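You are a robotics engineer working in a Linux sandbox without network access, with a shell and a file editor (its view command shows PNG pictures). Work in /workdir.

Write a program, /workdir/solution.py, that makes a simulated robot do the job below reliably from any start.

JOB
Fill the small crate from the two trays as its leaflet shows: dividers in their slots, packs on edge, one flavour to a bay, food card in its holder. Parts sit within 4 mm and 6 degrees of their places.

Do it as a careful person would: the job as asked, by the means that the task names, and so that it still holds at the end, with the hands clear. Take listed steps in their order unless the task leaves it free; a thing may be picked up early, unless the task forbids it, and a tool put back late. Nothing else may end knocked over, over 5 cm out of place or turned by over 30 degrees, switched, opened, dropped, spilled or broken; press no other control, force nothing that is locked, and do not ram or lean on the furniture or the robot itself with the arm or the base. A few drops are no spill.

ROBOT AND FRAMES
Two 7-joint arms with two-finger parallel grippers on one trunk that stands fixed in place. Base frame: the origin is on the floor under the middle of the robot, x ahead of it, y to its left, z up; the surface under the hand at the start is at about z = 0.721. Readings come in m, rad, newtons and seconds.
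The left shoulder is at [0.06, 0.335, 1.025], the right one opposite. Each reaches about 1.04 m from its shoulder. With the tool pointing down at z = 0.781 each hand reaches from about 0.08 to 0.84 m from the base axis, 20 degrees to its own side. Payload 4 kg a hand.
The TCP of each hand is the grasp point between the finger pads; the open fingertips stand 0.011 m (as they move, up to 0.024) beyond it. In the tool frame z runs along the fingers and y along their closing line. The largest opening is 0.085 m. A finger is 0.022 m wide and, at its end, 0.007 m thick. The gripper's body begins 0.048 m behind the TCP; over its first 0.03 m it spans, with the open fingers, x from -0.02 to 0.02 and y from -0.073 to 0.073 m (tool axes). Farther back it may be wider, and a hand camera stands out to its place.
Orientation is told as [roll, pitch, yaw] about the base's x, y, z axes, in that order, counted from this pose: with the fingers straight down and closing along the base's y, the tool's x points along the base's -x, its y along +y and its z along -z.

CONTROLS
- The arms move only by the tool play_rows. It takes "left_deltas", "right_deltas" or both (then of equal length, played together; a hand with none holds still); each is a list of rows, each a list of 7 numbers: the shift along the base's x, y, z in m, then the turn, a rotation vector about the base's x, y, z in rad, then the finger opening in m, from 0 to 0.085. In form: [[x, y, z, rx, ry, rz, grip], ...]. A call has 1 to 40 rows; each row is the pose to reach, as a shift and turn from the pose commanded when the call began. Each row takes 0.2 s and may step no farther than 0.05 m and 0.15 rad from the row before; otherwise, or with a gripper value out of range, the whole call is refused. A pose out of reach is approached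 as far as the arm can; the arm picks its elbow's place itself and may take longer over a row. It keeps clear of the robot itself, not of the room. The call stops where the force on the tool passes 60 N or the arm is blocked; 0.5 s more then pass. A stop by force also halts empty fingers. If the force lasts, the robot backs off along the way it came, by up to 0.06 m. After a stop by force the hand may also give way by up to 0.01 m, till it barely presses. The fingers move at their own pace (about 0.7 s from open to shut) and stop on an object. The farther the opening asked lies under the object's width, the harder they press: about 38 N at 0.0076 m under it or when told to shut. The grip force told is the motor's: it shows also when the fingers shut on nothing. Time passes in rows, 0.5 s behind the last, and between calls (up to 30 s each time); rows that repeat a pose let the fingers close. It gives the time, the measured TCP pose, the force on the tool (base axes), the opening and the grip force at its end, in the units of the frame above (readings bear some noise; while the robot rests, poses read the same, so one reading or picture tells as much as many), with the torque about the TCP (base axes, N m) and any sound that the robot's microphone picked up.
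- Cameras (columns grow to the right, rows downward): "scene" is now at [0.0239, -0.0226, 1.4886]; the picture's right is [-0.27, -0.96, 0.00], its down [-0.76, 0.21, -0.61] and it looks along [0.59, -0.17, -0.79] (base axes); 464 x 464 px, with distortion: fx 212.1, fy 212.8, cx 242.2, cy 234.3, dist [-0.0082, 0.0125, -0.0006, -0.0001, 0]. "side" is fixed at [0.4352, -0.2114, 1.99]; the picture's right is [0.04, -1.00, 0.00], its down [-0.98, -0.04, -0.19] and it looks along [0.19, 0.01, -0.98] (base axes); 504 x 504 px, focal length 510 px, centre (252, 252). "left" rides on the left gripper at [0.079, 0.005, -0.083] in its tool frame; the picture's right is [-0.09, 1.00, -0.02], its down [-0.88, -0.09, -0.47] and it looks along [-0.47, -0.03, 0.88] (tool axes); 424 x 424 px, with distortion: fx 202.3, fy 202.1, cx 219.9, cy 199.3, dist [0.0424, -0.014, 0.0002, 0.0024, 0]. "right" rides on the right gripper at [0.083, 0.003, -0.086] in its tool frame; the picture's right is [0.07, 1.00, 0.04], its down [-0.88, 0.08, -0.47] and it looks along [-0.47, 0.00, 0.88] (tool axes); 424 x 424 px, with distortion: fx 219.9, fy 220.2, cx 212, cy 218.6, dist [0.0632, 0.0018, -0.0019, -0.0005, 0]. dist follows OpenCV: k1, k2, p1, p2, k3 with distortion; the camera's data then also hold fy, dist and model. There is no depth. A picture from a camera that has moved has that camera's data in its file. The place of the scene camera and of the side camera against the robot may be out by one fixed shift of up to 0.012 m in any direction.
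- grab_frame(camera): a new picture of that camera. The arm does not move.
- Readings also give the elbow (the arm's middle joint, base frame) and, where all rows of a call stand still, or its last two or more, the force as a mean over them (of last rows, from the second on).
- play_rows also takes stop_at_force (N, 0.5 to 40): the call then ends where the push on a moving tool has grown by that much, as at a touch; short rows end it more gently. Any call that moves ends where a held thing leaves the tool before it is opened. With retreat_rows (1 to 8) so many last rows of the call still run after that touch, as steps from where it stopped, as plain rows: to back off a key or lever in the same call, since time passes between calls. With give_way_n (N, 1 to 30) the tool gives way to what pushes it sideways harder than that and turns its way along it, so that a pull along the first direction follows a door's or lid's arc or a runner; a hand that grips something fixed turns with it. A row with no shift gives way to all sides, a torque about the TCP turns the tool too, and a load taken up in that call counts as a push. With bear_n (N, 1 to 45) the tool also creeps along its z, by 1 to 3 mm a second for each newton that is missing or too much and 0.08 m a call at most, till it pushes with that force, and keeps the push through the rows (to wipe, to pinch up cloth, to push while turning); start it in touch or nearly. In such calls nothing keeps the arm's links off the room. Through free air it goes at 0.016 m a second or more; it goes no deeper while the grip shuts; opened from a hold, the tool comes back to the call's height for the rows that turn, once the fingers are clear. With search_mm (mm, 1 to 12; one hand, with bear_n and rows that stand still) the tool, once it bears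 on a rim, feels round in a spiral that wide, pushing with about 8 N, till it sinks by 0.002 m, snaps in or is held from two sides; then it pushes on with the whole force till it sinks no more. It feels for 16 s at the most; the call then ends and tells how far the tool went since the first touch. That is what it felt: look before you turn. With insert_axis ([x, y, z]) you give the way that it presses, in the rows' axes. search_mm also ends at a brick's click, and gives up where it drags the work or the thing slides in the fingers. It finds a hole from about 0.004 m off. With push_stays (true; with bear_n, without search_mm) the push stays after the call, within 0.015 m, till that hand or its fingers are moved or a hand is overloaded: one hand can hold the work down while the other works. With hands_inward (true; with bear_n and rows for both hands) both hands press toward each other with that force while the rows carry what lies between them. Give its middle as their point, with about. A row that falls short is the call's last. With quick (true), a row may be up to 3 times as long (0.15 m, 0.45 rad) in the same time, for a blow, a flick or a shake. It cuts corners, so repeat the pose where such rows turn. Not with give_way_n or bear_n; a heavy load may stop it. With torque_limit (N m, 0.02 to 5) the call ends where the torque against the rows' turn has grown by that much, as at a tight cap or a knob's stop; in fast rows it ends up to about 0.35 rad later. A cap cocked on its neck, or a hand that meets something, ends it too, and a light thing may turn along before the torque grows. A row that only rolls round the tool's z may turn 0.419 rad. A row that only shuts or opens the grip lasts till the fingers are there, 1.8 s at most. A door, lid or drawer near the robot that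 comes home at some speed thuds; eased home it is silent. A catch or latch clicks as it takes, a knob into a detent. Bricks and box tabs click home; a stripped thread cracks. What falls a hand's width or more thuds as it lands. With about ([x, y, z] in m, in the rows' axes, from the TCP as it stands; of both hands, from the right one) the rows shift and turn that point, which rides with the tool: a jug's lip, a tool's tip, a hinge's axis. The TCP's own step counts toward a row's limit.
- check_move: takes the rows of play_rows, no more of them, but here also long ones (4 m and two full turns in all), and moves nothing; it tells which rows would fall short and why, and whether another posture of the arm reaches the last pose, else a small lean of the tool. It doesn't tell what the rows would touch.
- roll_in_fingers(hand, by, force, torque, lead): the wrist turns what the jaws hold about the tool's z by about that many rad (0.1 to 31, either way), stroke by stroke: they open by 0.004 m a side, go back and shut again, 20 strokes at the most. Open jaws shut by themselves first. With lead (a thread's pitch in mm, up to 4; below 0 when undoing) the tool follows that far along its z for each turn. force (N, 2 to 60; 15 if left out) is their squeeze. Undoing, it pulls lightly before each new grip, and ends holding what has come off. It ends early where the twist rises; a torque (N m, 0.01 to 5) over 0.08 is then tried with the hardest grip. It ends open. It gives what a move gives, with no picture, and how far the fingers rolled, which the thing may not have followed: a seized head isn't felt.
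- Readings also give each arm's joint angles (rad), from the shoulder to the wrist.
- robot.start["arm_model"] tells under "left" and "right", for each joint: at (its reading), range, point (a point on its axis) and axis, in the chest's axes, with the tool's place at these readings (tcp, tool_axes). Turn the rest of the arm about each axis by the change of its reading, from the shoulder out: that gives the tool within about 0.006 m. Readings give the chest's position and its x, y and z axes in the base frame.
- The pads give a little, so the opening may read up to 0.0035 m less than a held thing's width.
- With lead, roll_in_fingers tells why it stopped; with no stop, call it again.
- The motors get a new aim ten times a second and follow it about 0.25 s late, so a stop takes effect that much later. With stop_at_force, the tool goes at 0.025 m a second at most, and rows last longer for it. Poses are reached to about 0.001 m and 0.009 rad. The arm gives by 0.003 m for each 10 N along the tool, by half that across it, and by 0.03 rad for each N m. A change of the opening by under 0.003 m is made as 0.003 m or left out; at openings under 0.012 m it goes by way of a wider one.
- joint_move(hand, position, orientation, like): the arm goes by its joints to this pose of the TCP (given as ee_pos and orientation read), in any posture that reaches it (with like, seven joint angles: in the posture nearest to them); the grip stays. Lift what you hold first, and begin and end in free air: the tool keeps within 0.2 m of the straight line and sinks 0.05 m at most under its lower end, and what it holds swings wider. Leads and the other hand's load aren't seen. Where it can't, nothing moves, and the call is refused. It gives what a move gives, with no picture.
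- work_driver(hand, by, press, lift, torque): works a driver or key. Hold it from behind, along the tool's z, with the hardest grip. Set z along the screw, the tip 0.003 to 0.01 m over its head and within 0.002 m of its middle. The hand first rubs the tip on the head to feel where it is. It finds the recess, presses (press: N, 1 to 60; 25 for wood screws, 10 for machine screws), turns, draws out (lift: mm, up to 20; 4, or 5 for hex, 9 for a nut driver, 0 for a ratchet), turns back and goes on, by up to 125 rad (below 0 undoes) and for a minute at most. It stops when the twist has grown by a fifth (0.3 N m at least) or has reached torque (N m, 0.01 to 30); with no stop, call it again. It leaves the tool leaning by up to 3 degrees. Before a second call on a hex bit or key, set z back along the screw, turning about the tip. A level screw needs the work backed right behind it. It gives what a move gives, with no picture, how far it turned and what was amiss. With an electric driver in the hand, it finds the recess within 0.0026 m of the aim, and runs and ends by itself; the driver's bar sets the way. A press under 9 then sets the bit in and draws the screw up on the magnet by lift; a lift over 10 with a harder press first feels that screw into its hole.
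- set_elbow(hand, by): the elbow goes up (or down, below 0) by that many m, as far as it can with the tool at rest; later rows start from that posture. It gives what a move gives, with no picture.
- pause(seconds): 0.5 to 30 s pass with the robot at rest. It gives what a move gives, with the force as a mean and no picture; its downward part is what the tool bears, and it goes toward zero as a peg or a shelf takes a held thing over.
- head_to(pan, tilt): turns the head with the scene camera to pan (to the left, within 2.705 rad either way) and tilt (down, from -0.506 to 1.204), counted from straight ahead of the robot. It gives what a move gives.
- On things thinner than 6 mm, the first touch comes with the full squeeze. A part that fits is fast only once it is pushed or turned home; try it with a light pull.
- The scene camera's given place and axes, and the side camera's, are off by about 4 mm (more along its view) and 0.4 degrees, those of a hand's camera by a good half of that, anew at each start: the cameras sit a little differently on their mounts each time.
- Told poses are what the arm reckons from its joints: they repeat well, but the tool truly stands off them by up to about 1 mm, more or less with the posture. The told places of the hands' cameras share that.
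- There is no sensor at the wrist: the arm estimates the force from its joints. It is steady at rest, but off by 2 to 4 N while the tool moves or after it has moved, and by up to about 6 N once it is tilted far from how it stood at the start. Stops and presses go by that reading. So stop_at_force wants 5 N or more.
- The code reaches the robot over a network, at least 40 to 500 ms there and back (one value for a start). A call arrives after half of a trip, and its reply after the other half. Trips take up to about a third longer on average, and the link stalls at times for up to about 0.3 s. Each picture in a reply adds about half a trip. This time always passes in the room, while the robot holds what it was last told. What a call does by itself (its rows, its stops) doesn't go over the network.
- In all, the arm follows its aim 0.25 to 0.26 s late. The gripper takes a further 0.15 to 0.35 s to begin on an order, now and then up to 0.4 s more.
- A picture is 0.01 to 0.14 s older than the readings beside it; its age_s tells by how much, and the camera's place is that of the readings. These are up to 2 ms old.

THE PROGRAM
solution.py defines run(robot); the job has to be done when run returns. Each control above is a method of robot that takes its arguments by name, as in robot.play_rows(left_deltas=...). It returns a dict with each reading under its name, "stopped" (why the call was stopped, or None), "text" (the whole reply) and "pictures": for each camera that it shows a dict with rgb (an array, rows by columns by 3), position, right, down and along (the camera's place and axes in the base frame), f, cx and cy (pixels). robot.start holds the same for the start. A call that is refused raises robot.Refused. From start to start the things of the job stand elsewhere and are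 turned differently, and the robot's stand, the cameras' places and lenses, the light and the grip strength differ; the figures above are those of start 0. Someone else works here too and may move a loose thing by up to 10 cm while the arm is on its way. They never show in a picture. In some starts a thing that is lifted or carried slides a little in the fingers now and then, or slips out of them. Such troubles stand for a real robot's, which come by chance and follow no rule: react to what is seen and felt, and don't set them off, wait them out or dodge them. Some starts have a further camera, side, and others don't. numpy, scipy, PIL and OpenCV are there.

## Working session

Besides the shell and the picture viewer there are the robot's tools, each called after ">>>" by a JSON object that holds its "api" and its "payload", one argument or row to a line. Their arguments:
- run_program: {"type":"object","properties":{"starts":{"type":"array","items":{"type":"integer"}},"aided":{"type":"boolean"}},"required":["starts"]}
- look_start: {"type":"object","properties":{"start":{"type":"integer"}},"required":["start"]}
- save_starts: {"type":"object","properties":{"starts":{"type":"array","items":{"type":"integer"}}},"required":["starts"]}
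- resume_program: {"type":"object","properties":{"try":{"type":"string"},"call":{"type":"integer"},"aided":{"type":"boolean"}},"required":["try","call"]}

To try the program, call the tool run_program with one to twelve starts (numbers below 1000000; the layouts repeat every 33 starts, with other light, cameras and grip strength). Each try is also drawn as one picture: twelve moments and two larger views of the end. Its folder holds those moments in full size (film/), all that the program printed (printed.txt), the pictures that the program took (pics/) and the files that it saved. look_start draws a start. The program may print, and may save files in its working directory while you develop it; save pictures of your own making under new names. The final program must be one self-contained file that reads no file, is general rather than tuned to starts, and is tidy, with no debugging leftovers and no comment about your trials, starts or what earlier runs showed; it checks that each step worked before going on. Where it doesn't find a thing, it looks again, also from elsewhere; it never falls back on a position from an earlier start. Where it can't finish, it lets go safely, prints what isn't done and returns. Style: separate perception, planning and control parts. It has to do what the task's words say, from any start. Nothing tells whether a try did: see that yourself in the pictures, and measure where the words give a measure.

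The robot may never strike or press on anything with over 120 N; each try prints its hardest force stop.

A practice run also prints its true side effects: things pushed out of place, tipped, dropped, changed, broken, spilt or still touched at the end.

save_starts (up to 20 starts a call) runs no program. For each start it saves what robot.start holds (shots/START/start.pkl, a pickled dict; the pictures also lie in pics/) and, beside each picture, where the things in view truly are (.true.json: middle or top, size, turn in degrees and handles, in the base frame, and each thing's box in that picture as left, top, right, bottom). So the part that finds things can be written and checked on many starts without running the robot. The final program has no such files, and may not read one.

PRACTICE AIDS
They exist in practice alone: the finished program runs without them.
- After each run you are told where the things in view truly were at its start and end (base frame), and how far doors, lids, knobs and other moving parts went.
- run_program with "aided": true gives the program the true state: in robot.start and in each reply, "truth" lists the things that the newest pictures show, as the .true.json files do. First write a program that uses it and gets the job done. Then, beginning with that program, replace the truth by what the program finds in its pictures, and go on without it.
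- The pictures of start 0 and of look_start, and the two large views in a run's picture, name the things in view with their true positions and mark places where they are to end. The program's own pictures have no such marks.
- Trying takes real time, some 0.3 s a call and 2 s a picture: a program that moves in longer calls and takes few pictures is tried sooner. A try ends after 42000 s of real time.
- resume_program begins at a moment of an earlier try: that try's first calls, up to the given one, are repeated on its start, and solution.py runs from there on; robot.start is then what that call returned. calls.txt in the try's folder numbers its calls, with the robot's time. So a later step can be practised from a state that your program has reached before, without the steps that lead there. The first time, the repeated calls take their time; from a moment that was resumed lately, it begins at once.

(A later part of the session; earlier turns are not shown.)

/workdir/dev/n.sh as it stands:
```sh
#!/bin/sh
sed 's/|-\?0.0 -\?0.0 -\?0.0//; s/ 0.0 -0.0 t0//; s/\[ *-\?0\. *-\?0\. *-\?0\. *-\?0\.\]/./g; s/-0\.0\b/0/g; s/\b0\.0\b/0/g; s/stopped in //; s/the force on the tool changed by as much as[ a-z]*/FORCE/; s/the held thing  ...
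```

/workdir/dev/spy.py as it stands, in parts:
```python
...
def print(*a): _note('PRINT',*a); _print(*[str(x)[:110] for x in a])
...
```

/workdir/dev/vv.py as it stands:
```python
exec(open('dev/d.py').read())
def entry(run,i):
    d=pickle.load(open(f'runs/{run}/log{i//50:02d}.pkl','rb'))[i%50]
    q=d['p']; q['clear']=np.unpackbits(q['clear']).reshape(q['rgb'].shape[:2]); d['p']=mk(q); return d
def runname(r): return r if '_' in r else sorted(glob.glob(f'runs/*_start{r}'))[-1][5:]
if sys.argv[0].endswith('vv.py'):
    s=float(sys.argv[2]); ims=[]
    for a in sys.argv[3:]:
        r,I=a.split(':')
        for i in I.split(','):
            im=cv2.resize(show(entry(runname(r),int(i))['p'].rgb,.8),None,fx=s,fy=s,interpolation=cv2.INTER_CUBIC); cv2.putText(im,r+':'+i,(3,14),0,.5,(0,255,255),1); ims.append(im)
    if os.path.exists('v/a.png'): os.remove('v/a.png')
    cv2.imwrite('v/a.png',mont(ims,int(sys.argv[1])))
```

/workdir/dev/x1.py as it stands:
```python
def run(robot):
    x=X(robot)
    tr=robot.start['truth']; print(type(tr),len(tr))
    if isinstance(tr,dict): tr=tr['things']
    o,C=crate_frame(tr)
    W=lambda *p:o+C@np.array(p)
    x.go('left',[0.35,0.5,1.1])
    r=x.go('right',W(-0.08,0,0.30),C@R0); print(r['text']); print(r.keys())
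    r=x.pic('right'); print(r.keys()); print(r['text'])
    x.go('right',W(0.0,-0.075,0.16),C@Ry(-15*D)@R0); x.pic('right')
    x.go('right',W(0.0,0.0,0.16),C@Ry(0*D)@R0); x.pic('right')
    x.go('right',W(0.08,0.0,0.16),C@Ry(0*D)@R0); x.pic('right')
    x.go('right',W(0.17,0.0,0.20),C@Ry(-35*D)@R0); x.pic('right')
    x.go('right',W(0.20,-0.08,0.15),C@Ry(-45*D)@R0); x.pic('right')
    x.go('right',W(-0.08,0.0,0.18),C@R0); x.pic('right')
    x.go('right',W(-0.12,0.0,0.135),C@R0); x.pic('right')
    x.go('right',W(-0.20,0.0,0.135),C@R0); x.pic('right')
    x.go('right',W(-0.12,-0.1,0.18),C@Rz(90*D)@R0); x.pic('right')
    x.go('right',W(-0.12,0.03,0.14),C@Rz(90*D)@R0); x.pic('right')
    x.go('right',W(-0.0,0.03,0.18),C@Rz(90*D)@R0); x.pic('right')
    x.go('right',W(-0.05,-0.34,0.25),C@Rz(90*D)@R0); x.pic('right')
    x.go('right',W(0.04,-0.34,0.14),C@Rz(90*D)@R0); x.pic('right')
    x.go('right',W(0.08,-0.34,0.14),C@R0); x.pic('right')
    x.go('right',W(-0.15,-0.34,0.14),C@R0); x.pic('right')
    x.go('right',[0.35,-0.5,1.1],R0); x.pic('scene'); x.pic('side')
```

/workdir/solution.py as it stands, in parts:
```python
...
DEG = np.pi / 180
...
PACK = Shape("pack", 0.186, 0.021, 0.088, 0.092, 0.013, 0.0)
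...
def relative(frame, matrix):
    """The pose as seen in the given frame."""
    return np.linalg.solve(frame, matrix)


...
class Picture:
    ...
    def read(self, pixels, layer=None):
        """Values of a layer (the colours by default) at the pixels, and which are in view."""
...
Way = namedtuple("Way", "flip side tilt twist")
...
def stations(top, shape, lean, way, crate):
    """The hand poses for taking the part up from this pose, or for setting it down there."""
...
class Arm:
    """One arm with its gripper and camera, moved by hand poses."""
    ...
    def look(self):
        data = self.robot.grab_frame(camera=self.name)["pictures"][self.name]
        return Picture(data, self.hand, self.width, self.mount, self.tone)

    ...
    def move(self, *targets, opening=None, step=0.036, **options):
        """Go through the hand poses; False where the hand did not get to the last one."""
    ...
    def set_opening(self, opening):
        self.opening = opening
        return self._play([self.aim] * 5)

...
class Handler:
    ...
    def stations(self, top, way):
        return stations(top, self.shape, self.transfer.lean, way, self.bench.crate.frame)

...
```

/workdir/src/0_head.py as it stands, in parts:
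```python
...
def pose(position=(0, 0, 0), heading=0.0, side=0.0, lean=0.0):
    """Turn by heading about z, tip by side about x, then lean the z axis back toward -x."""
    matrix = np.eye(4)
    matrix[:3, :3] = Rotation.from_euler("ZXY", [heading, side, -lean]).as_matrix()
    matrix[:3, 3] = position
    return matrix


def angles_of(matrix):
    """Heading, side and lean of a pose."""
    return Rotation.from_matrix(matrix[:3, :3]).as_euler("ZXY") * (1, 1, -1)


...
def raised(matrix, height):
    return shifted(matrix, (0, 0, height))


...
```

View /workdir/v/a.png

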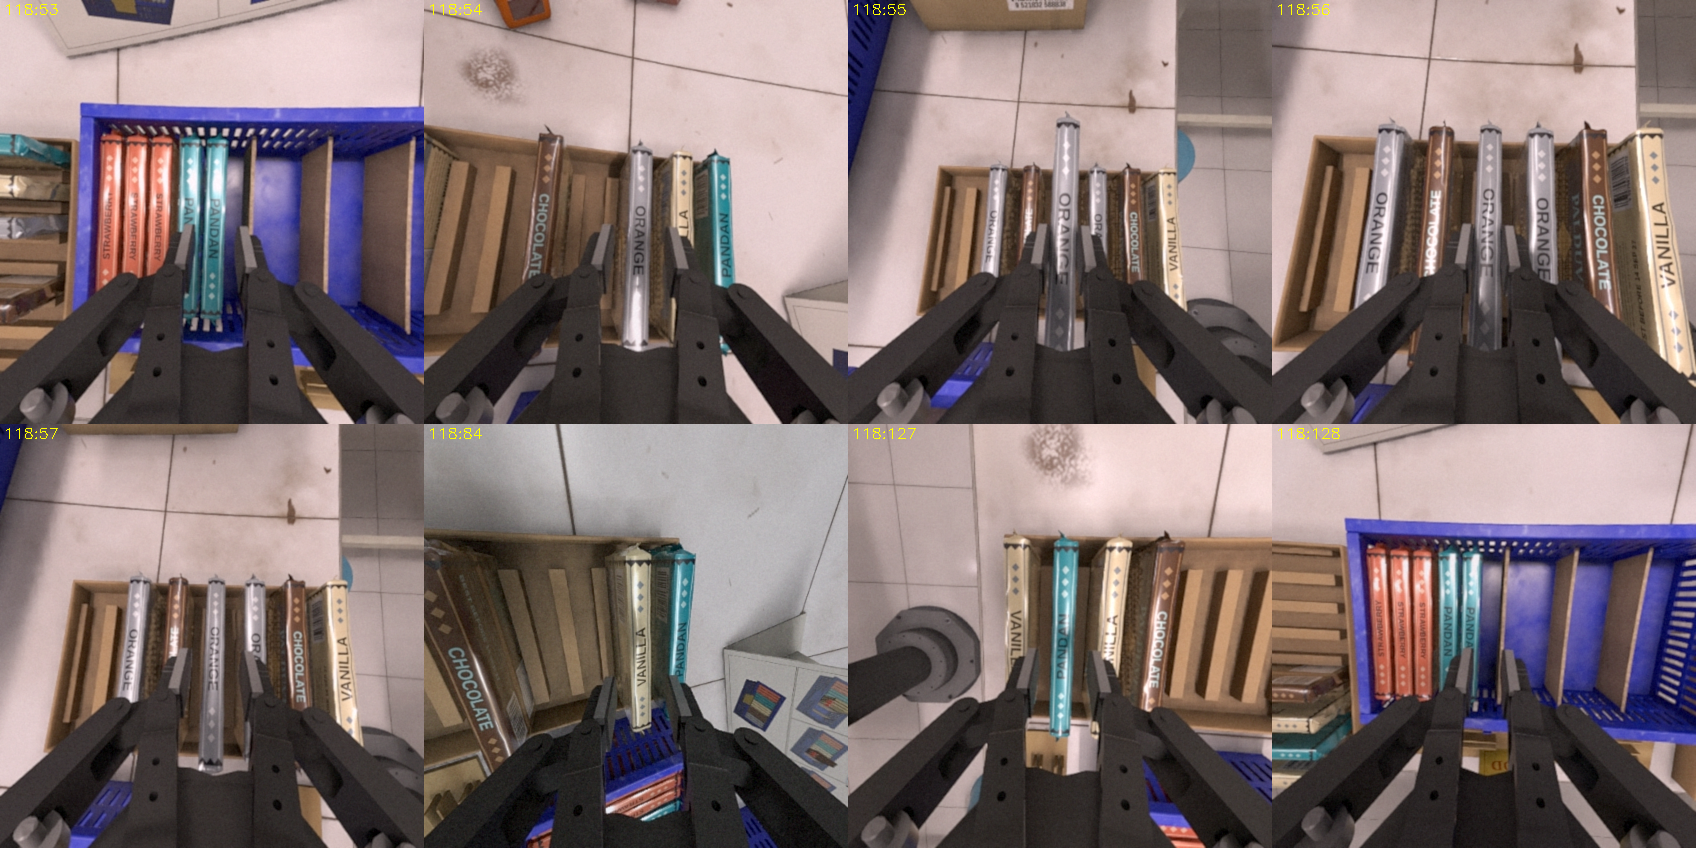

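```bash
cd /workdir && cat > dev/g.py <<'E'
import re,sys,glob,numpy as np
for f in sorted(glob.glob(f'runs/{sys.argv[1]}*/notes.txt')):
    out={}; arm=None
    for l in open(f):
        if l.startswith('T call'): w=l.split(); kind,arm=w[5],('left' if ' left ' in l else 'right'); first=True
        m=re.search(r'sc ([\d.]+) w ([\d.]+) f (\d+)',l)
        if m and first: out.setdefault(arm,[]).append('%s/%s'%(m[2],m[3])); first=False
    print(f[5:-10]); [print('   ',k,*v[:14]) for k,v in sorted(out.items())]
E
python dev/g.py 019; grep -h 'left the' runs/019*/notes.txt | grep -v PRINT | cut -c1-60,125-230
```

```text
019_start100
    left 20.5/7 20.5/6 20.5/6 20.5/5 20.5/6 21.1/17 21.1/17 20.5/6
    right 20.5/6 20.5/6 20.5/6 20.5/7 21.7/19 20.5/6 20.5/6
019_start105
    left 20.5/6 20.5/5 20.5/5 20.5/4 20.5/5 20.5/5 21.3/18 20.5/5
    right 20.5/5 20.5/5 20.5/5 21.3/18 21.5/18 20.5/5 20.5/5
019_start113
    left 19.9/7 20.3/6 19.9/7 20.3/6 21.3/16 20.3/6 19.9/7 20.3/6
    right 20.3/6 19.9/6 19.9/7 20.3/6 19.9/7 21.7/16 21.7/16 19.9/7
019_start118
    left 19.6/6 19.2/6
    right 20.0/8 20.0/8 20.0/8 20.0/9 19.6/7 18.5/3 17.9/0 20.0/10 20.0/9 19.6/6 21.2/20 21.2/20 21.2/21 19.6/9
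019_start119
    left 20.3/8 20.3/8 20.3/9
    right 20.3/9 20.3/8 20.3/8 20.3/8 20.3/8 20.3/8 21.3/16 21.3/21 21.3/20 20.3/9 20.3/8
019_start120
    left 19.7/8 18.0/0 18.3/0
    right 19.7/10 19.1/8
019_start122
    left 20.1/7
    right 20.1/8 20.1/8 20.1/7 20.1/7 20.1/6 20.1/8 20.1/7 20.1/7 20.1/7 21.8/18 21.1/18 21.1/18 20.1/7 20.1/7
019_start129
    left 20.0/8 20.0/9 20.0/8
    right 20.0/9 20.0/8 20.0/9 20.0/8 20.0/8 20.0/9 20.0/9 21.3/19 21.6/19 21.3/19 20.0/9 20.0/9 20.0/9
019_start131
    left 20.4/5 20.4/5
    right 20.4/6 20.4/5 20.4/5 20.4/5 20.4/5 21.1/19 21.5/19 21.1/19 20.4/6
019_start99
    right 20.0/8 20.0/8 20.0/8 20.0/8 20.0/8 20.0/9 20.0/8 20.0/8 20.0/8 21.2/19 20.0/8 21.2/19 21.2/19 21.6/19
  ! 73 left t 198.5 stopped in row 6 (left hand): the held t.  39. 161.]
  ! 179 left t 471.5 stopped in row 5 (left hand): the held 178.  383.  147.]
  ! 174 right t 430.0 stopped in row 5 (right hand): the hel1. 338.  99.]
  ! 356 right t 875.5 stopped in row 5 (right hand): the hel165.  345.  102.]
  ! 134 left t 356.9 stopped in row 5 (left hand): the held 2. 398. 101.]
  ! 403 right t 1020.7 stopped in row 8 (right hand): the he[-113. -342.  177.]
  ! 107 right t 321.3 stopped in row 5 (right hand): the hel80. -339.  147.]
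  ! 121 left t 307.1 stopped in row 5 (left hand): the held -168.  352.  141.]
  ! 128 left t 320.5 stopped in row 6 (left hand): the held 67.  352.  152.]
  ! 325 right t 746.7 stopped in row 8 (right hand): the hel77. 233. 213.]
  ! 68 right t 172.0 stopped in row 5 (right hand): the held63. -113.  124.]
  ! 101 right t 249.1 stopped in row 5 (right hand): the hel163.   85.  124.]
  ! 301 right t 687.4 stopped in row 8 (right hand): the hel56. 342.  96.]
```

```bash
cd /workdir && sed -n '170,176p;354,359p' runs/019_start118/calls.txt | cut -c1-260; ls runs/019_start118 | head -30
```

```text
170 422.4 s play_rows
171 422.6 s grab_frame
172 426.0 s play_rows
173 428.1 s play_rows
174 430.0 s play_rows
175 433.0 s play_rows
176 440.1 s play_rows
354 869.8 s grab_frame
355 873.2 s play_rows
356 875.5 s play_rows
357 878.5 s play_rows
358 882.8 s play_rows
359 882.9 s grab_frame
calls.txt
film
film.png
log00.pkl
log01.pkl
log02.pkl
log03.pkl
log04.pkl
log05.pkl
log06.pkl
log07.pkl
log08.pkl
log09.pkl
notes.txt
pics
printed.txt
solution.py
```

```bash
cd /workdir && awk '/PRINT/{n++} n<5' runs/019_start120/notes.txt | awk '/strawberry pack 2/{p=1} p' | grep -v -E 'crate #|^    |pack 3 NONE|calib' | sh dev/n.sh | cut -c1-120| head -40; echo; grep -B3 PRINT runs/019_start131/notes.txt | grep -v '^    ' | sh dev/n.sh | cut -c1-110 | head -26
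```

```text
 locate #41 strawberry pack 2 0.1 -0.5 0|-0.4 0 0 fl -0.24
T call 129 t 343.7 strawberry left lean 25 [ 0. -4. -4. -0.] . [-44. 407.] > [ -0. 132.]
 locate #42 0.2 0.4 0|-0.1 0 0 fl -0.25
 ! 134 left t 356.9 row 5 (left hand): SLIP [] [1.0, 0.8, -1.9] tip [-52. 398. 101.]
 held #43 -0.9 0.5 0.3|0.6 0 0.1 sc 0.35 w 18.0 f 0
 ! 140 left t 375.9 row 24 (left hand): FORCE[] [0.5, 0.8, 0.1] tip [-53. 398. 115.]
PRINT strawberry pack 3: the pack sits askew in the fingers
survey t 514.1 crate 759.9 -208.1 709.7|-9.8 0 0 [1.5 0.4 0.7 0. 0. 0.2 1. ] [-0.2 -2.3 -3.1 -0.2 0.1 0.1 0.9]
T call 200 t 514.1 strawberry left lean 25 [ 0. -4. -4. -0.] . [-44. 408.] > [ 0. 132.]
 locate #70 0.1 0.2 0 fl -0.06
 ! 203 left t 529.7 row 13 (left hand): FORCE[] [-0.5, 0.9, -1.5] tip [-44. 398. 112.]
PRINT strawberry pack 3: reaching down: row 13 (left hand): FORCE; the commanded pose now lies on the row's line, as far
survey t 666.7 crate 759.6 -208.1 709.9|-9.9 0 0 [1.3 0.7 0.5 0. 0. 0.3 1. ] [-0.3 -2.2 -3.5 -0.2 0.1 0.2 0.9]
T call 263 t 666.7 strawberry left lean 25 [ 0. -3. -3. -0.] . [-44. 408.] > [ -0. 132.]
 locate #97 0.4 0.1 0 fl -0.07
 held #98 -1.7 0.8 -1.1|1.0 0 0.1 sc 0.34 w 18.3 f 0
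PRINT strawberry pack 3: the pack sits askew in the fingers
survey t 843.6 crate 759.4 -208.3 710.4|-10.0 0 0 [1.2 1. 0. 0.1 0. 0.4 1. ] [ 0.1 -1.6 -3.9 -0.1 -0. 0.2 0.9]
T call 334 t 843.6 strawberry left lean 25 [ 0. -4. -4. -0.] . [-44. 408.] > [ 0. 132.]
 locate #125 0.3 0.2 0|-0.2 0 0 fl -0.08
 ! 337 left t 859.8 row 13 (left hand): FORCE[] [-0.1, 0.3, 1.8] tip [-43. 396. 106.]
PRINT strawberry pack 3: reaching down: row 13 (left hand): FORCE; the commanded pose now lies on the row's line, as far
survey t 997.4 crate 759.5 -208.3 710.3|-10.0 0 0 [ 1.5 0.6 0.6 0. -0. 0.3 0.9] [-0.1 -1.6 -4.1 -0.2 0. 0.1 0.9]
T call 398 t 1007.7 pandan right lean 15 . . [-113. -336.] > [ 0. 102.]
 locate #152 0.3 1.1 0|-0.6 0 0 fl -0.99
 ! 403 right t 1020.7 row 8 (right hand): the held thing left the tool; the commanded [] [-0.5, -0.4, 0.3] tip [-113. -3

T call 145 t 351.9 pandan right lean 0 . . [ -25. -340.] > [ -0. 102.]
 locate #47 0.2 0.7 0 fl -1.03
 ! 148 right t 359.9 row 13 (right hand): FORCE[] [0.2, 2.1, 1.5] tip [ -24. -341. 109.]
PRINT pandan pack 1: reaching down: row 13 (right hand): FORCE; the commanded pose now lies on the row's line,
--
T call 255 t 588.5 pandan right lean 5 . . [-154. 371.] > [ 0. 54.]
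 locate #90 0.2 0.6 0|-0.2 0 0 fl -1.03
 ! 258 right t 598.1 row 13 (right hand): FORCE[] [-0.6, 1.3, 3.1] tip [-151. 369. 110.]
PRINT pandan pack 3: reaching down: row 13 (right hand): FORCE; the commanded pose now lies on the row's line,
--
T call 319 t 730.1 pandan right lean 5 . . [-155. 371.] > [ 0. 54.]
 locate #117 0.1 0.9 0.1|-0.7 0 0 fl -1.03
 ! 325 right t 746.7 row 8 (right hand): the held thing left the tool; the commanded [] [-0.4, 1.9, 0.2] tip [
PRINT pandan pack 3: the pack slipped out while carrying
--
PRINT pandan pack 3: no such part is seen within reach
--
PRINT pandan pack 3: no such part is seen within reach
--
T call 591 t 1399.1 vanilla left lean 35 [180. 0. 0. 0.] . [ 3. 362.] > [ -0. -24.]
 locate #232 0.2 1.8 0|2.1 0 0 fl -0.75
 ! 594 left t 1408.8 row 13 (left hand): FORCE[] [0.4, -0.6, 1.8] tip [ 7. 379. 115.]
PRINT vanilla pack 3: reaching down: row 13 (left hand): FORCE; the commanded pose now lies on the row's line,
--
T call 672 t 1575.1 vanilla left lean 35 [180. 0. 0. 0.] . [ 7. 365.] > [ -0. -24.]
 locate #267 -0.2 0.9 0.1|0.1 0 0 fl -0.74
```

```bash
cd /workdir && python dev/vv.py 4 1 120:42,43,70,98 131:47,90,117,232
```

```text
(no output)
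```

View /workdir/v/a.png

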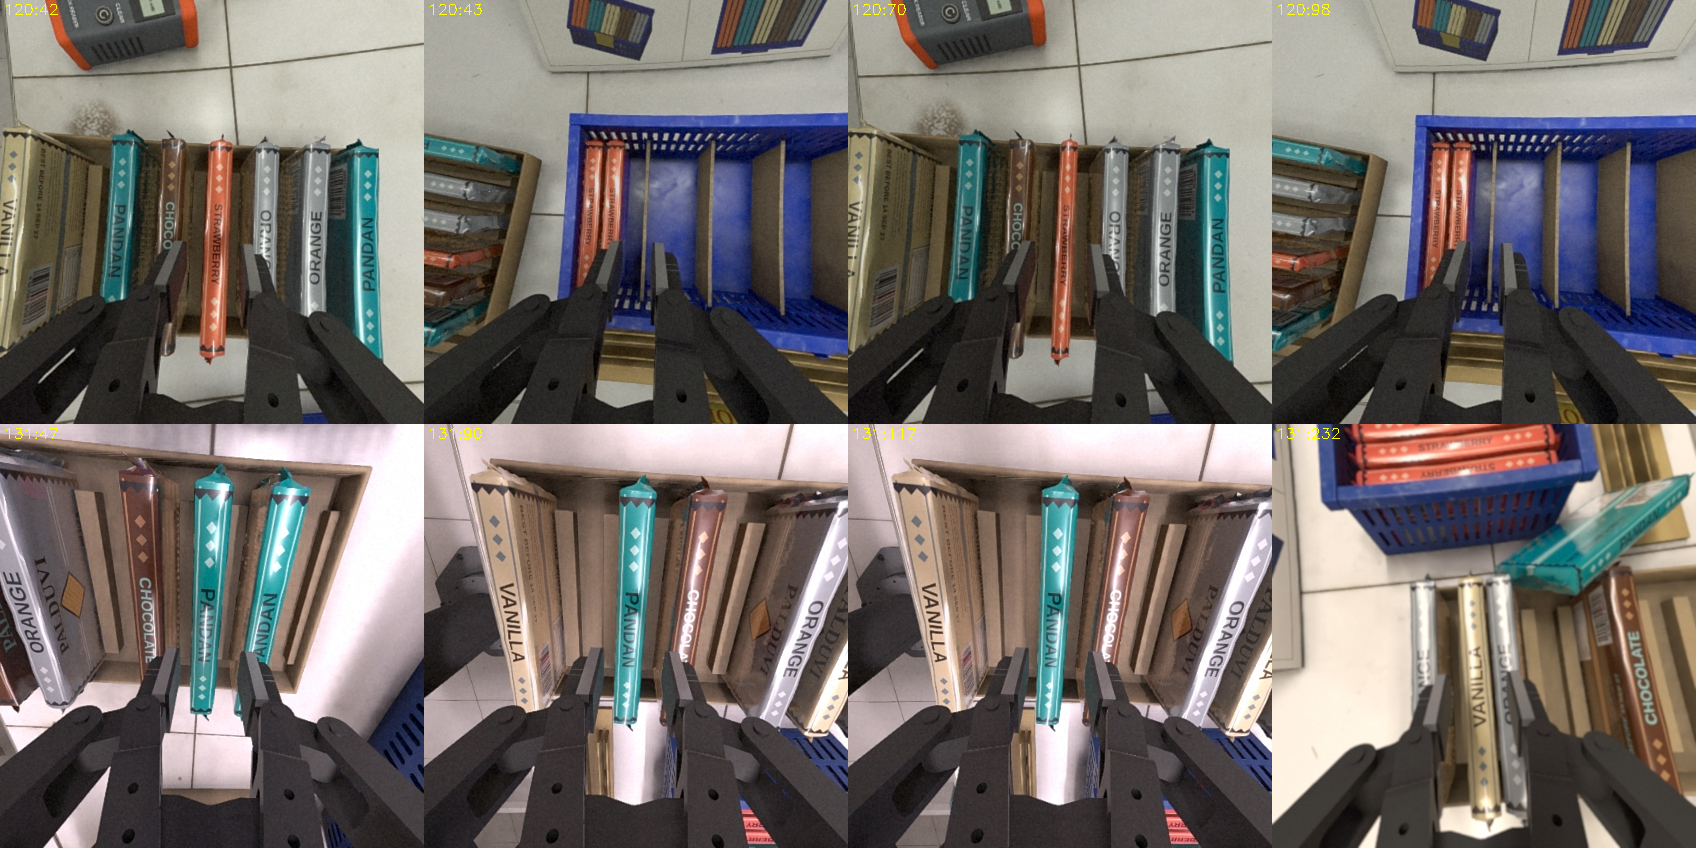

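```bash
cd /workdir && cat > dev/mkt.sh <<'E'
#!/bin/sh
cd /workdir; cat src/*.py $1 > solution.py; python -c "import solution"
E
chmod +x dev/mkt.sh; sed -n '129,135p' runs/019_start120/calls.txt; python - <<'E'
import sys; sys.argv=['x']
exec(open('dev/vv.py').read())
d=entry('019_start120',42); t=d['spots'][0][1]
open('dev/x1.py','w').write(f'''
def run(robot):
    top=np.array({t.tolist()}); crate=np.array({d['crate'].tolist()})
    a=Arm(robot,'left'); a.opening=.0323
    at=stations(top,PACK,25*DEG,Way(0,-4*DEG,-4*DEG,0),crate)
    def rep(s): print(s,'z %.1f'%(relative(top,a.hand)[2,3]*1e3),'y %.1f'%(relative(top,a.hand)[1,3]*1e3),a.reply['left_contact_force'],'w %.1f f %.1f'%(a.width*1e3,a.squeeze),a.stopped[:230])
    a.move(at.above,step=.005); rep('above')
    a.move(at.astride,step=.005,stop_at_force=10); rep('astride'); a.look()
    print(a.reply['left_joint angles'],a.reply['left_elbow'])
    a.move(at.gripping,opening=.027,step=.003,stop_at_force=10); rep('tipped'); a.look()
    a.set_opening(.018); rep('18'); a.look()
    a.set_opening(.018); rep('18'); 
    a.set_opening(.015); rep('15'); a.look()
    a.move(at.drawn,step=.012); rep('drawn'); a.look()
    a.move(at.gripping,step=.005); a.set_opening(.032);a.move(at.above,step=.005)
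''')
E
dev/mkt.sh dev/x1.py
```

```text
129 343.9 s grab_frame
130 349.4 s play_rows
131 349.7 s grab_frame
132 353.2 s play_rows
133 354.6 s play_rows
134 356.9 s play_rows
135 360.0 s play_rows
```

>>> {"api": "resume_program", "payload": {
  "try": "019_start120",
  "call": 131
}}

```text
start 120: the program ran to its end; ended at 372 s after 15 calls; force stops 0; side effects: order strawberry broken; picture: runs/020_start120/film.png
truly, at the start (base frame, m): small blue crate middle [0.756, -0.208, 0.76], turned -100.0 degrees; card divider middle [0.62, -0.075, 0.747], turned -100.0 degrees; card divider middle [0.583, -0.288, 0.747], turned 80.0 degrees; card divider middle [0.592, -0.07, 0.747], turned -100.0 degrees; card divider middle [0.555, -0.283, 0.747], turned 80.0 degrees; food card middle [0.537, -0.164, 0.751], turned 80.0 degrees; vanilla tray pack middle [0.635, 0.249, 0.758], turned -108.0 degrees; strawberry tray pack middle [0.673, 0.237, 0.758], turned -108.0 degrees; pandan tray pack middle [0.711, 0.225, 0.758], turned -108.0 degrees; chocolate tray pack middle [0.749, 0.212, 0.758], turned -108.0 degrees; strawberry tray pack middle [0.788, 0.2, 0.758], turned -108.0 degrees; orange tray pack middle [0.826, 0.188, 0.758], turned -108.0 degrees; vanilla tray pack middle [0.512, -0.502, 0.758], turned -101.0 degrees; pandan tray pack middle [0.902, 0.162, 0.758], turned 72.0 degrees; chocolate tray pack middle [0.629, -0.528, 0.758], turned -103.0 degrees; pandan tray pack middle [0.59, -0.52, 0.758], turned -103.0 degrees
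truly, at the end (base frame, m): small blue crate middle [0.756, -0.208, 0.76], turned -100.0 degrees; card divider middle [0.74, -0.324, 0.745], turned 170.0 degrees; card divider middle [0.767, -0.171, 0.745], turned -10.0 degrees; card divider middle [0.753, -0.248, 0.745], turned 170.0 degrees; card divider middle [0.78, -0.094, 0.745], turned -10.0 degrees; food card middle [0.535, -0.164, 0.751], turned 81.0 degrees; vanilla tray pack middle [0.635, 0.249, 0.758], turned -108.0 degrees; strawberry tray pack middle [0.787, -0.056, 0.758], turned 170.0 degrees; pandan tray pack middle [0.711, 0.225, 0.758], turned -108.0 degrees; chocolate tray pack middle [0.75, 0.212, 0.758], turned -108.0 degrees; strawberry tray pack middle [0.787, 0.2, 0.758], turned -108.0 degrees; orange tray pack middle [0.826, 0.188, 0.758], turned -108.0 degrees; vanilla tray pack middle [0.512, -0.502, 0.758], turned -101.0 degrees; pandan tray pack middle [0.902, 0.162, 0.758], turned 72.0 degrees; chocolate tray pack middle [0.629, -0.528, 0.758], turned -103.0 degrees; pandan tray pack middle [0.59, -0.52, 0.758], turned -103.0 degrees
above z 40.2 y 3.5 [1.4, 2.5, -1.2] w 32.5 f 0.0 
astride z -13.3 y -0.5 [-1.4, 1.1, -1.0] w 32.5 f 0.0 
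[0.442, 1.279, 0.356, 0.483, 0.103, 1.346, -1.639] [0.427, 0.163, 1.143]
tipped z -11.9 y 4.6 [1.3, -1.1, -0.9] w 27.3 f 0.2 
18 z -12.4 y 5.6 [0.0, 1.2, -1.8] w 19.1 f 7.5 
18 z -12.4 y 5.6 [0.0, 1.3, -1.9] w 19.1 f 7.9 
15 z -12.4 y 5.5 [-0.2, 1.3, -1.8] w 16.8 f 11.4 
drawn z 11.8 y 7.0 [1.1, 0.7, -0.6] w 16.8 f 11.4
```

```bash
cd /workdir && ls runs/020_start120/pics | tail -9 | tr '\n' ' '; python - <<'E'
import cv2,glob,numpy as np,os
F=sorted(glob.glob('runs/020_start120/pics/*left.png'))[-5:]
ims=[cv2.resize(cv2.imread(f)[60:400,130:300],None,fx=2,fy=2,interpolation=cv2.INTER_CUBIC) for f in F]
os.remove('v/a.png'); cv2.imwrite('v/a.png',(np.hstack(ims)/255.)**.7*255)
E
```

```text
168_left.png 170_left.json 170_left.png 173_left.json 173_left.png 176_left.json 176_left.png 178_left.json 178_left.png [ WARN:0@0.088] global loadsave.cpp:1063 imwrite_ Unsupported depth image for selected encoder is fallbacked to CV_8U.
```

View /workdir/v/a.png

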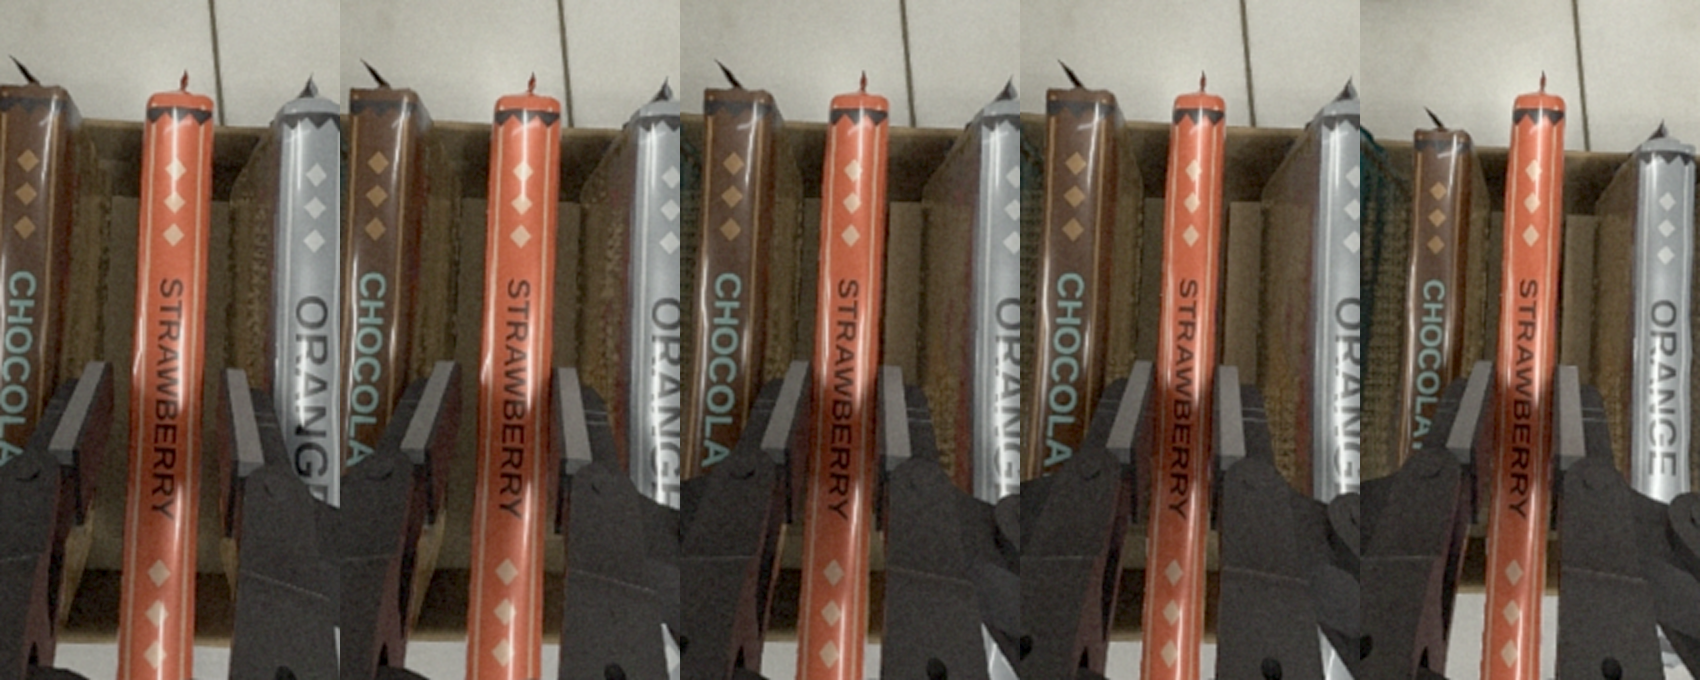

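```bash
cd /workdir && for r in runs/019_*; do echo $r $(grep -E 'held.* w [0-4]\.' $r/notes.txt | sed 's/.* w //' | tr '\n' ';'); done; grep -A2 'pandan left' runs/019_start120/notes.txt | sh dev/n.sh | cut -c1-100 | grep -v -e '--' | sed -n '1,6p;13,15p'; python - <<'E'
import sys; sys.argv=['x']
exec(open('dev/vv.py').read())
d=entry('019_start131',47); t=d['spots'][0][1]; print(d['width'],d['call'])
open('dev/x1.py','w').write(f'''
def run(robot):
    top=np.array({t.tolist()})@pose((.0002,.0007,0)); crate=np.array({d['crate'].tolist()})
    a=Arm(robot,'right'); a.opening=.032
    print(robot.start['text'][:400])
    at=stations(top,PACK,0,Way(0,0,0,0),crate)
    def rep(s): print(s,'z %.1f'%(relative(top,a.hand)[2,3]*1e3),'y %.1f'%(relative(top,a.hand)[1,3]*1e3),a.reply['right_contact_force'],a.reply['right_moment'],'w %.1f f %.1f'%(a.width*1e3,a.squeeze),a.stopped[:30])
    rep('start'); a.look(); print(a.reply['right_joint angles'],a.reply['right_elbow'])
    for dz in (.004,.002,0,-.002,-.004,-.006):
        a.move(raised(at.astride,dz),step=.005); rep(dz)
    a.look()
    a.move(at.above,step=.005)
    for k in range(3):
        a.move(at.astride,step=.005,stop_at_force=10); rep('again'); a.move(at.above,step=.005)
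''')
E
dev/mkt.sh dev/x1.py; sed -n '146,149p' runs/019_start131/calls.txt
```

```text
runs/019_start100 4.0 f 26;4.0 f 25;4.0 f 25;4.0 f 25;4.0 f 25;2.5 f 23;
runs/019_start105 4.0 f 19;4.0 f 20;4.0 f 20;4.0 f 19;2.5 f 18;
runs/019_start113 3.8 f 23;3.8 f 23;3.8 f 23;3.8 f 24;2.4 f 21;
runs/019_start118 4.0 f 38;4.0 f 38;4.0 f 38;4.0 f 38;
runs/019_start119 3.9 f 38;3.9 f 38;3.9 f 38;3.9 f 38;2.3 f 36;
runs/019_start120 4.1 f 37;4.1 f 37;4.1 f 38;4.1 f 37;
runs/019_start122 4.1 f 33;4.1 f 33;4.1 f 33;4.1 f 33;2.4 f 31;
runs/019_start129 4.1 f 29;4.1 f 29;4.1 f 29;4.1 f 29;2.4 f 27;
runs/019_start131 4.1 f 21;4.1 f 21;4.1 f 21;4.1 f 21;
runs/019_start99 4.0 f 35;4.0 f 35;4.0 f 35;4.0 f 35;2.4 f 33;
T call 419 t 1058.8 pandan left lean 30 . . [-124. 420.] > [-0. 78.]
 locate #157 0.6 0.5 0|-0.9 0 0 fl -0.98
 ! 422 left t 1067.9 row 12 (left hand): FORCE[] [0.1, 1.3, -1.1] tip [-121. 406. 110.]
T call 482 t 1206.7 pandan left lean 30 . . [-124. 419.] > [-0. 78.]
 locate #184 0.5 0.5 0|-0.7 0 0 fl -0.99
 ! 485 left t 1222.9 row 13 (left hand): FORCE[] [0.5, 1.0, -1.7] tip [-121. 406. 110.]
T call 671 t 1668.7 pandan left lean 35 . . [-123. 419.] > [ 0. 54.]
 locate #265 0.3 -0.3 0 fl -0.97
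 ! 674 left t 1684.0 row 11 (left hand): FORCE[] [-0.9, 2.4, -0.6] tip [-117. 404. 117.]
0.0326 147
146 356.4 s play_rows
147 356.5 s grab_frame
148 359.9 s play_rows
149 361.5 s play_rows
```

>>> {"api": "resume_program", "payload": {
  "try": "019_start131",
  "call": 148
}}

```text
start 131: the program ran to its end; ended at 388 s after 15 calls; force stops 0; side effects: none; picture: runs/021_start131/film.png
truly, at the start (base frame, m): small blue crate middle [0.644, -0.224, 0.776], turned -98.0 degrees; card divider middle [0.486, -0.079, 0.763], turned -98.0 degrees; card divider middle [0.454, -0.293, 0.763], turned 82.0 degrees; card divider middle [0.457, -0.075, 0.763], turned -98.0 degrees; card divider middle [0.426, -0.289, 0.763], turned 82.0 degrees; food card middle [0.422, -0.177, 0.767], turned 83.0 degrees; vanilla tray pack middle [0.478, 0.177, 0.774], turned -101.0 degrees; strawberry tray pack middle [0.518, 0.169, 0.774], turned -101.0 degrees; pandan tray pack middle [0.557, 0.162, 0.774], turned -101.0 degrees; chocolate tray pack middle [0.596, 0.154, 0.774], turned -101.0 degrees; strawberry tray pack middle [0.636, 0.147, 0.774], turned -101.0 degrees; orange tray pack middle [0.675, 0.139, 0.774], turned -101.0 degrees; vanilla tray pack middle [0.714, 0.132, 0.774], turned -101.0 degrees; pandan tray pack middle [0.581, -0.56, 0.774], turned -98.0 degrees; chocolate tray pack middle [0.541, -0.555, 0.774], turned -98.0 degrees; pandan tray pack middle [0.621, -0.566, 0.774], turned 82.0 degrees
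truly, at the end (base frame, m): small blue crate middle [0.652, -0.227, 0.776], turned -98.0 degrees; card divider middle [0.64, -0.343, 0.761], turned 172.0 degrees; card divider middle [0.663, -0.189, 0.761], turned -8.0 degrees; card divider middle [0.651, -0.266, 0.761], turned 172.0 degrees; card divider middle [0.673, -0.112, 0.761], turned -8.0 degrees; food card middle [0.423, -0.177, 0.767], turned 83.0 degrees; vanilla tray pack middle [0.478, 0.177, 0.774], turned -101.0 degrees; strawberry tray pack middle [0.678, -0.074, 0.774], turned 172.0 degrees; pandan tray pack middle [0.557, 0.162, 0.774], turned -101.0 degrees; chocolate tray pack middle [0.596, 0.154, 0.774], turned -101.0 degrees; strawberry tray pack middle [0.676, -0.099, 0.774], turned 172.0 degrees; orange tray pack middle [0.675, 0.139, 0.774], turned -101.0 degrees; vanilla tray pack middle [0.714, 0.132, 0.774], turned -101.0 degrees; pandan tray pack middle [0.581, -0.56, 0.774], turned -98.0 degrees; chocolate tray pack middle [0.541, -0.555, 0.774], turned -98.0 degrees; pandan tray pack middle [0.621, -0.566, 0.774], turned 82.0 degrees
time: 359.9
left_ee_pos: [0.3202, 0.5017, 1.0437]
left_orientation: [-0.002, 0.005, 3.136]
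left_contact_force: [0.5, 0.1, -0.5]
left_moment: [-0.18, 0.01, 0.02]
left_gripper_width: 0.0263
left_grasp_force: 0.0
left_joint angles: [-0.483, 0.019, 0.108, 1.85, -0.003, 1.267, 0.597]
left_elbow: [0.0652, 0.339, 1.445]
right_ee_pos: [0.5838, -0.5614, 0.8347]
right_orientation: [0.0, -0.002, -1.705]
righ
start z -7.4 y -2.8 [0.2, 2.1, 1.5] [-0.39, -0.05, -0.03] w 32.6 f 0.0 
[-0.143, 0.859, 0.529, 1.332, -0.447, 1.07, 2.169] [0.3759, -0.3819, 1.2969]
0.004 z -8.1 y -0.1 [1.2, 0.8, 0.4] [-0.26, 0.15, -0.1] w 32.6 f 0.0 
0.002 z -12.0 y 0.0 [1.0, 1.7, 1.9] [-0.36, 0.11, 0.02] w 32.6 f 0.1 
0 z -13.7 y -0.1 [0.0, 0.8, 2.3] [-0.16, -0.04, 0.04] w 32.6 f 0.0 
-0.002 z -15.9 y 0.2 [-0.1, -0.1, 2.5] [-0.1, -0.07, 0.13] w 32.6 f 0.1 
-0.004 z -18.2 y -0.2 [0.6, 1.2, 3.2] [-0.32, 0.01, 0.11] w 32.6 f 0.1 
-0.006 z -20.0 y -0.3 [1.5, 2.0, 3.4] [-0.49, 0.09, 0.06] w 32.6 f 0.1 
again z -13.8 y -0.2 [0.6, 1.3, 3.2] [-0.49, -0.04, -0.07] w 32.6 f 0.1 
again z -13.2 y -0.5 [0.6, 0.6, 3.0] [-0.27, 0.19, -0.05] w 32.6 f 0.1 
again z -13.9 y -0.2 [1.8, 0.9, 3.6] [-0.25, 0.32, -0.05] w 32.6 f 0.0
```

```bash
cd /workdir && python - <<'E'
import sys; sys.argv=['x']
exec(open('dev/vv.py').read())
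d=entry('019_start120',157); t=d['spots'][0][1]; print(d['width'],d['call'],relative(t,d['p'].hand)[:3,3]*1e3,angles_of(relative(t,d['p'].hand))/DEG)
open('dev/x1.py','w').write(f'''
def run(robot):
    top=np.array({t.tolist()})@pose((.0006,.0005,0),-.9*DEG); crate=np.array({d['crate'].tolist()})
    a=Arm(robot,'left'); a.opening=.032
    at=stations(top,PACK,30*DEG,Way(0,0,0,0),crate)
    def rep(s): print(s,(relative(top,a.hand)[:3,3]*1e3).round(1),a.reply['left_contact_force'],'w %.1f f %.1f'%(a.width*1e3,a.squeeze),a.stopped[:400 if s==0 else 20])
    a.move(at.above); rep('above')
    for k in range(3):
        a.move(at.astride,step=.005,stop_at_force=10); rep(k); a.look(); a.move(at.above,step=.005)
    for dz in (.012,.009,.006,.004,.002,0.0001,-.002):
        a.move(raised(at.astride,dz),step=.005); rep(dz)
    a.look()
    a.move(at.above,step=.005)
''')
E
dev/mkt.sh dev/x1.py; python dev/vv.py 4 1 120:157,184,265
```

```text
0.0319 421 [ 0.35 -3.81 38.86] [-0.87 -0.59 30.31]Traceback (most recent call last):
  File "/workdir/dev/vv.py", line 11, in <module>
    im=cv2.resize(show(entry(runname(r),int(i))['p'].rgb,.8),None,fx=s,fy=s,interpolation=cv2.INTER_CUBIC); cv2.putText(im,r+':'+i,(3,14),0,.5,(0,255,255),1); ims.append(im)
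                       ~~~~~^^^^^^^^^^^^^^^^^^^
  File "/workdir/dev/vv.py", line 3, in entry
    d=pickle.load(open(f'runs/{run}/log{i//50:02d}.pkl','rb'))[i%50]
                  ~~~~^^^^^^^^^^^^^^^^^^^^^^^^^^^^^^^^^^^^^^^
FileNotFoundError: [Errno 2] No such file or directory: 'runs/020_start120/log03.pkl'
```

>>> {"api": "resume_program", "payload": {
  "try": "019_start120",
  "call": 131
}}

```text
start 120: the program ran to its end; ended at 385 s after 19 calls; force stops 0; side effects: none; picture: runs/022_start120/film.png
truly, at the start (base frame, m): small blue crate middle [0.756, -0.208, 0.76], turned -100.0 degrees; card divider middle [0.62, -0.075, 0.747], turned -100.0 degrees; card divider middle [0.583, -0.288, 0.747], turned 80.0 degrees; card divider middle [0.592, -0.07, 0.747], turned -100.0 degrees; card divider middle [0.555, -0.283, 0.747], turned 80.0 degrees; food card middle [0.537, -0.164, 0.751], turned 80.0 degrees; vanilla tray pack middle [0.635, 0.249, 0.758], turned -108.0 degrees; strawberry tray pack middle [0.673, 0.237, 0.758], turned -108.0 degrees; pandan tray pack middle [0.711, 0.225, 0.758], turned -108.0 degrees; chocolate tray pack middle [0.749, 0.212, 0.758], turned -108.0 degrees; strawberry tray pack middle [0.788, 0.2, 0.758], turned -108.0 degrees; orange tray pack middle [0.826, 0.188, 0.758], turned -108.0 degrees; vanilla tray pack middle [0.512, -0.502, 0.758], turned -101.0 degrees; pandan tray pack middle [0.902, 0.162, 0.758], turned 72.0 degrees; chocolate tray pack middle [0.629, -0.528, 0.758], turned -103.0 degrees; pandan tray pack middle [0.59, -0.52, 0.758], turned -103.0 degrees
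truly, at the end (base frame, m): small blue crate middle [0.756, -0.208, 0.76], turned -100.0 degrees; card divider middle [0.74, -0.324, 0.745], turned 170.0 degrees; card divider middle [0.767, -0.171, 0.745], turned -10.0 degrees; card divider middle [0.753, -0.248, 0.745], turned 170.0 degrees; card divider middle [0.78, -0.094, 0.745], turned -10.0 degrees; food card middle [0.535, -0.164, 0.751], turned 81.0 degrees; vanilla tray pack middle [0.635, 0.249, 0.758], turned -108.0 degrees; strawberry tray pack middle [0.787, -0.056, 0.758], turned 170.0 degrees; pandan tray pack middle [0.711, 0.225, 0.758], turned -108.0 degrees; chocolate tray pack middle [0.75, 0.212, 0.758], turned -108.0 degrees; strawberry tray pack middle [0.788, 0.2, 0.758], turned -108.0 degrees; orange tray pack middle [0.826, 0.188, 0.758], turned -108.0 degrees; vanilla tray pack middle [0.512, -0.502, 0.758], turned -101.0 degrees; pandan tray pack middle [0.902, 0.162, 0.758], turned 72.0 degrees; chocolate tray pack middle [0.629, -0.528, 0.758], turned -103.0 degrees; pandan tray pack middle [0.59, -0.52, 0.758], turned -103.0 degrees
above [ 0.2 -0.1 39.8] [2.9, 1.3, -0.4] w 32.5 f 0.0 
0 [  0.3   0.5 -13.6] [0.1, 0.3, -2.6] w 32.5 f 0.0 
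1 [ -0.   -0.4 -13. ] [-0.4, 1.1, -1.3] w 32.5 f 0.0 
2 [  0.1  -0.2 -13.1] [0.1, 1.3, -1.6] w 32.5 f 0.0 
0.012 [ 0.1 -0.2 -1.1] [1.5, 0.6, -1.3] w 32.5 f 0.0 
0.009 [ 0.1 -0.4 -4.2] [0.4, 1.1, -2.0] w 32.5 f 0.1 
0.006 [ 0.2 -0.4 -7.3] [0.1, 2.3, -1.9] w 32.5 f 0.1 
0.004 [ 0.1 -0.4 -9.1] [0.3, 3.2, -2.7] w 32.5 f 0.0 
0.002 [  0.2  -0.5 -11.4] [0.1, 3.1, -2.3] w 32.5 f 0.0 
0.0001 [ -0.3   0.5 -13.2] [0.2, 2.9, -0.4] w 32.5 f 0.0 
-0.002 [ -0.1   0.5 -15. ] [1.1, 1.7, 1.0] w 32.5 f 0.1
```

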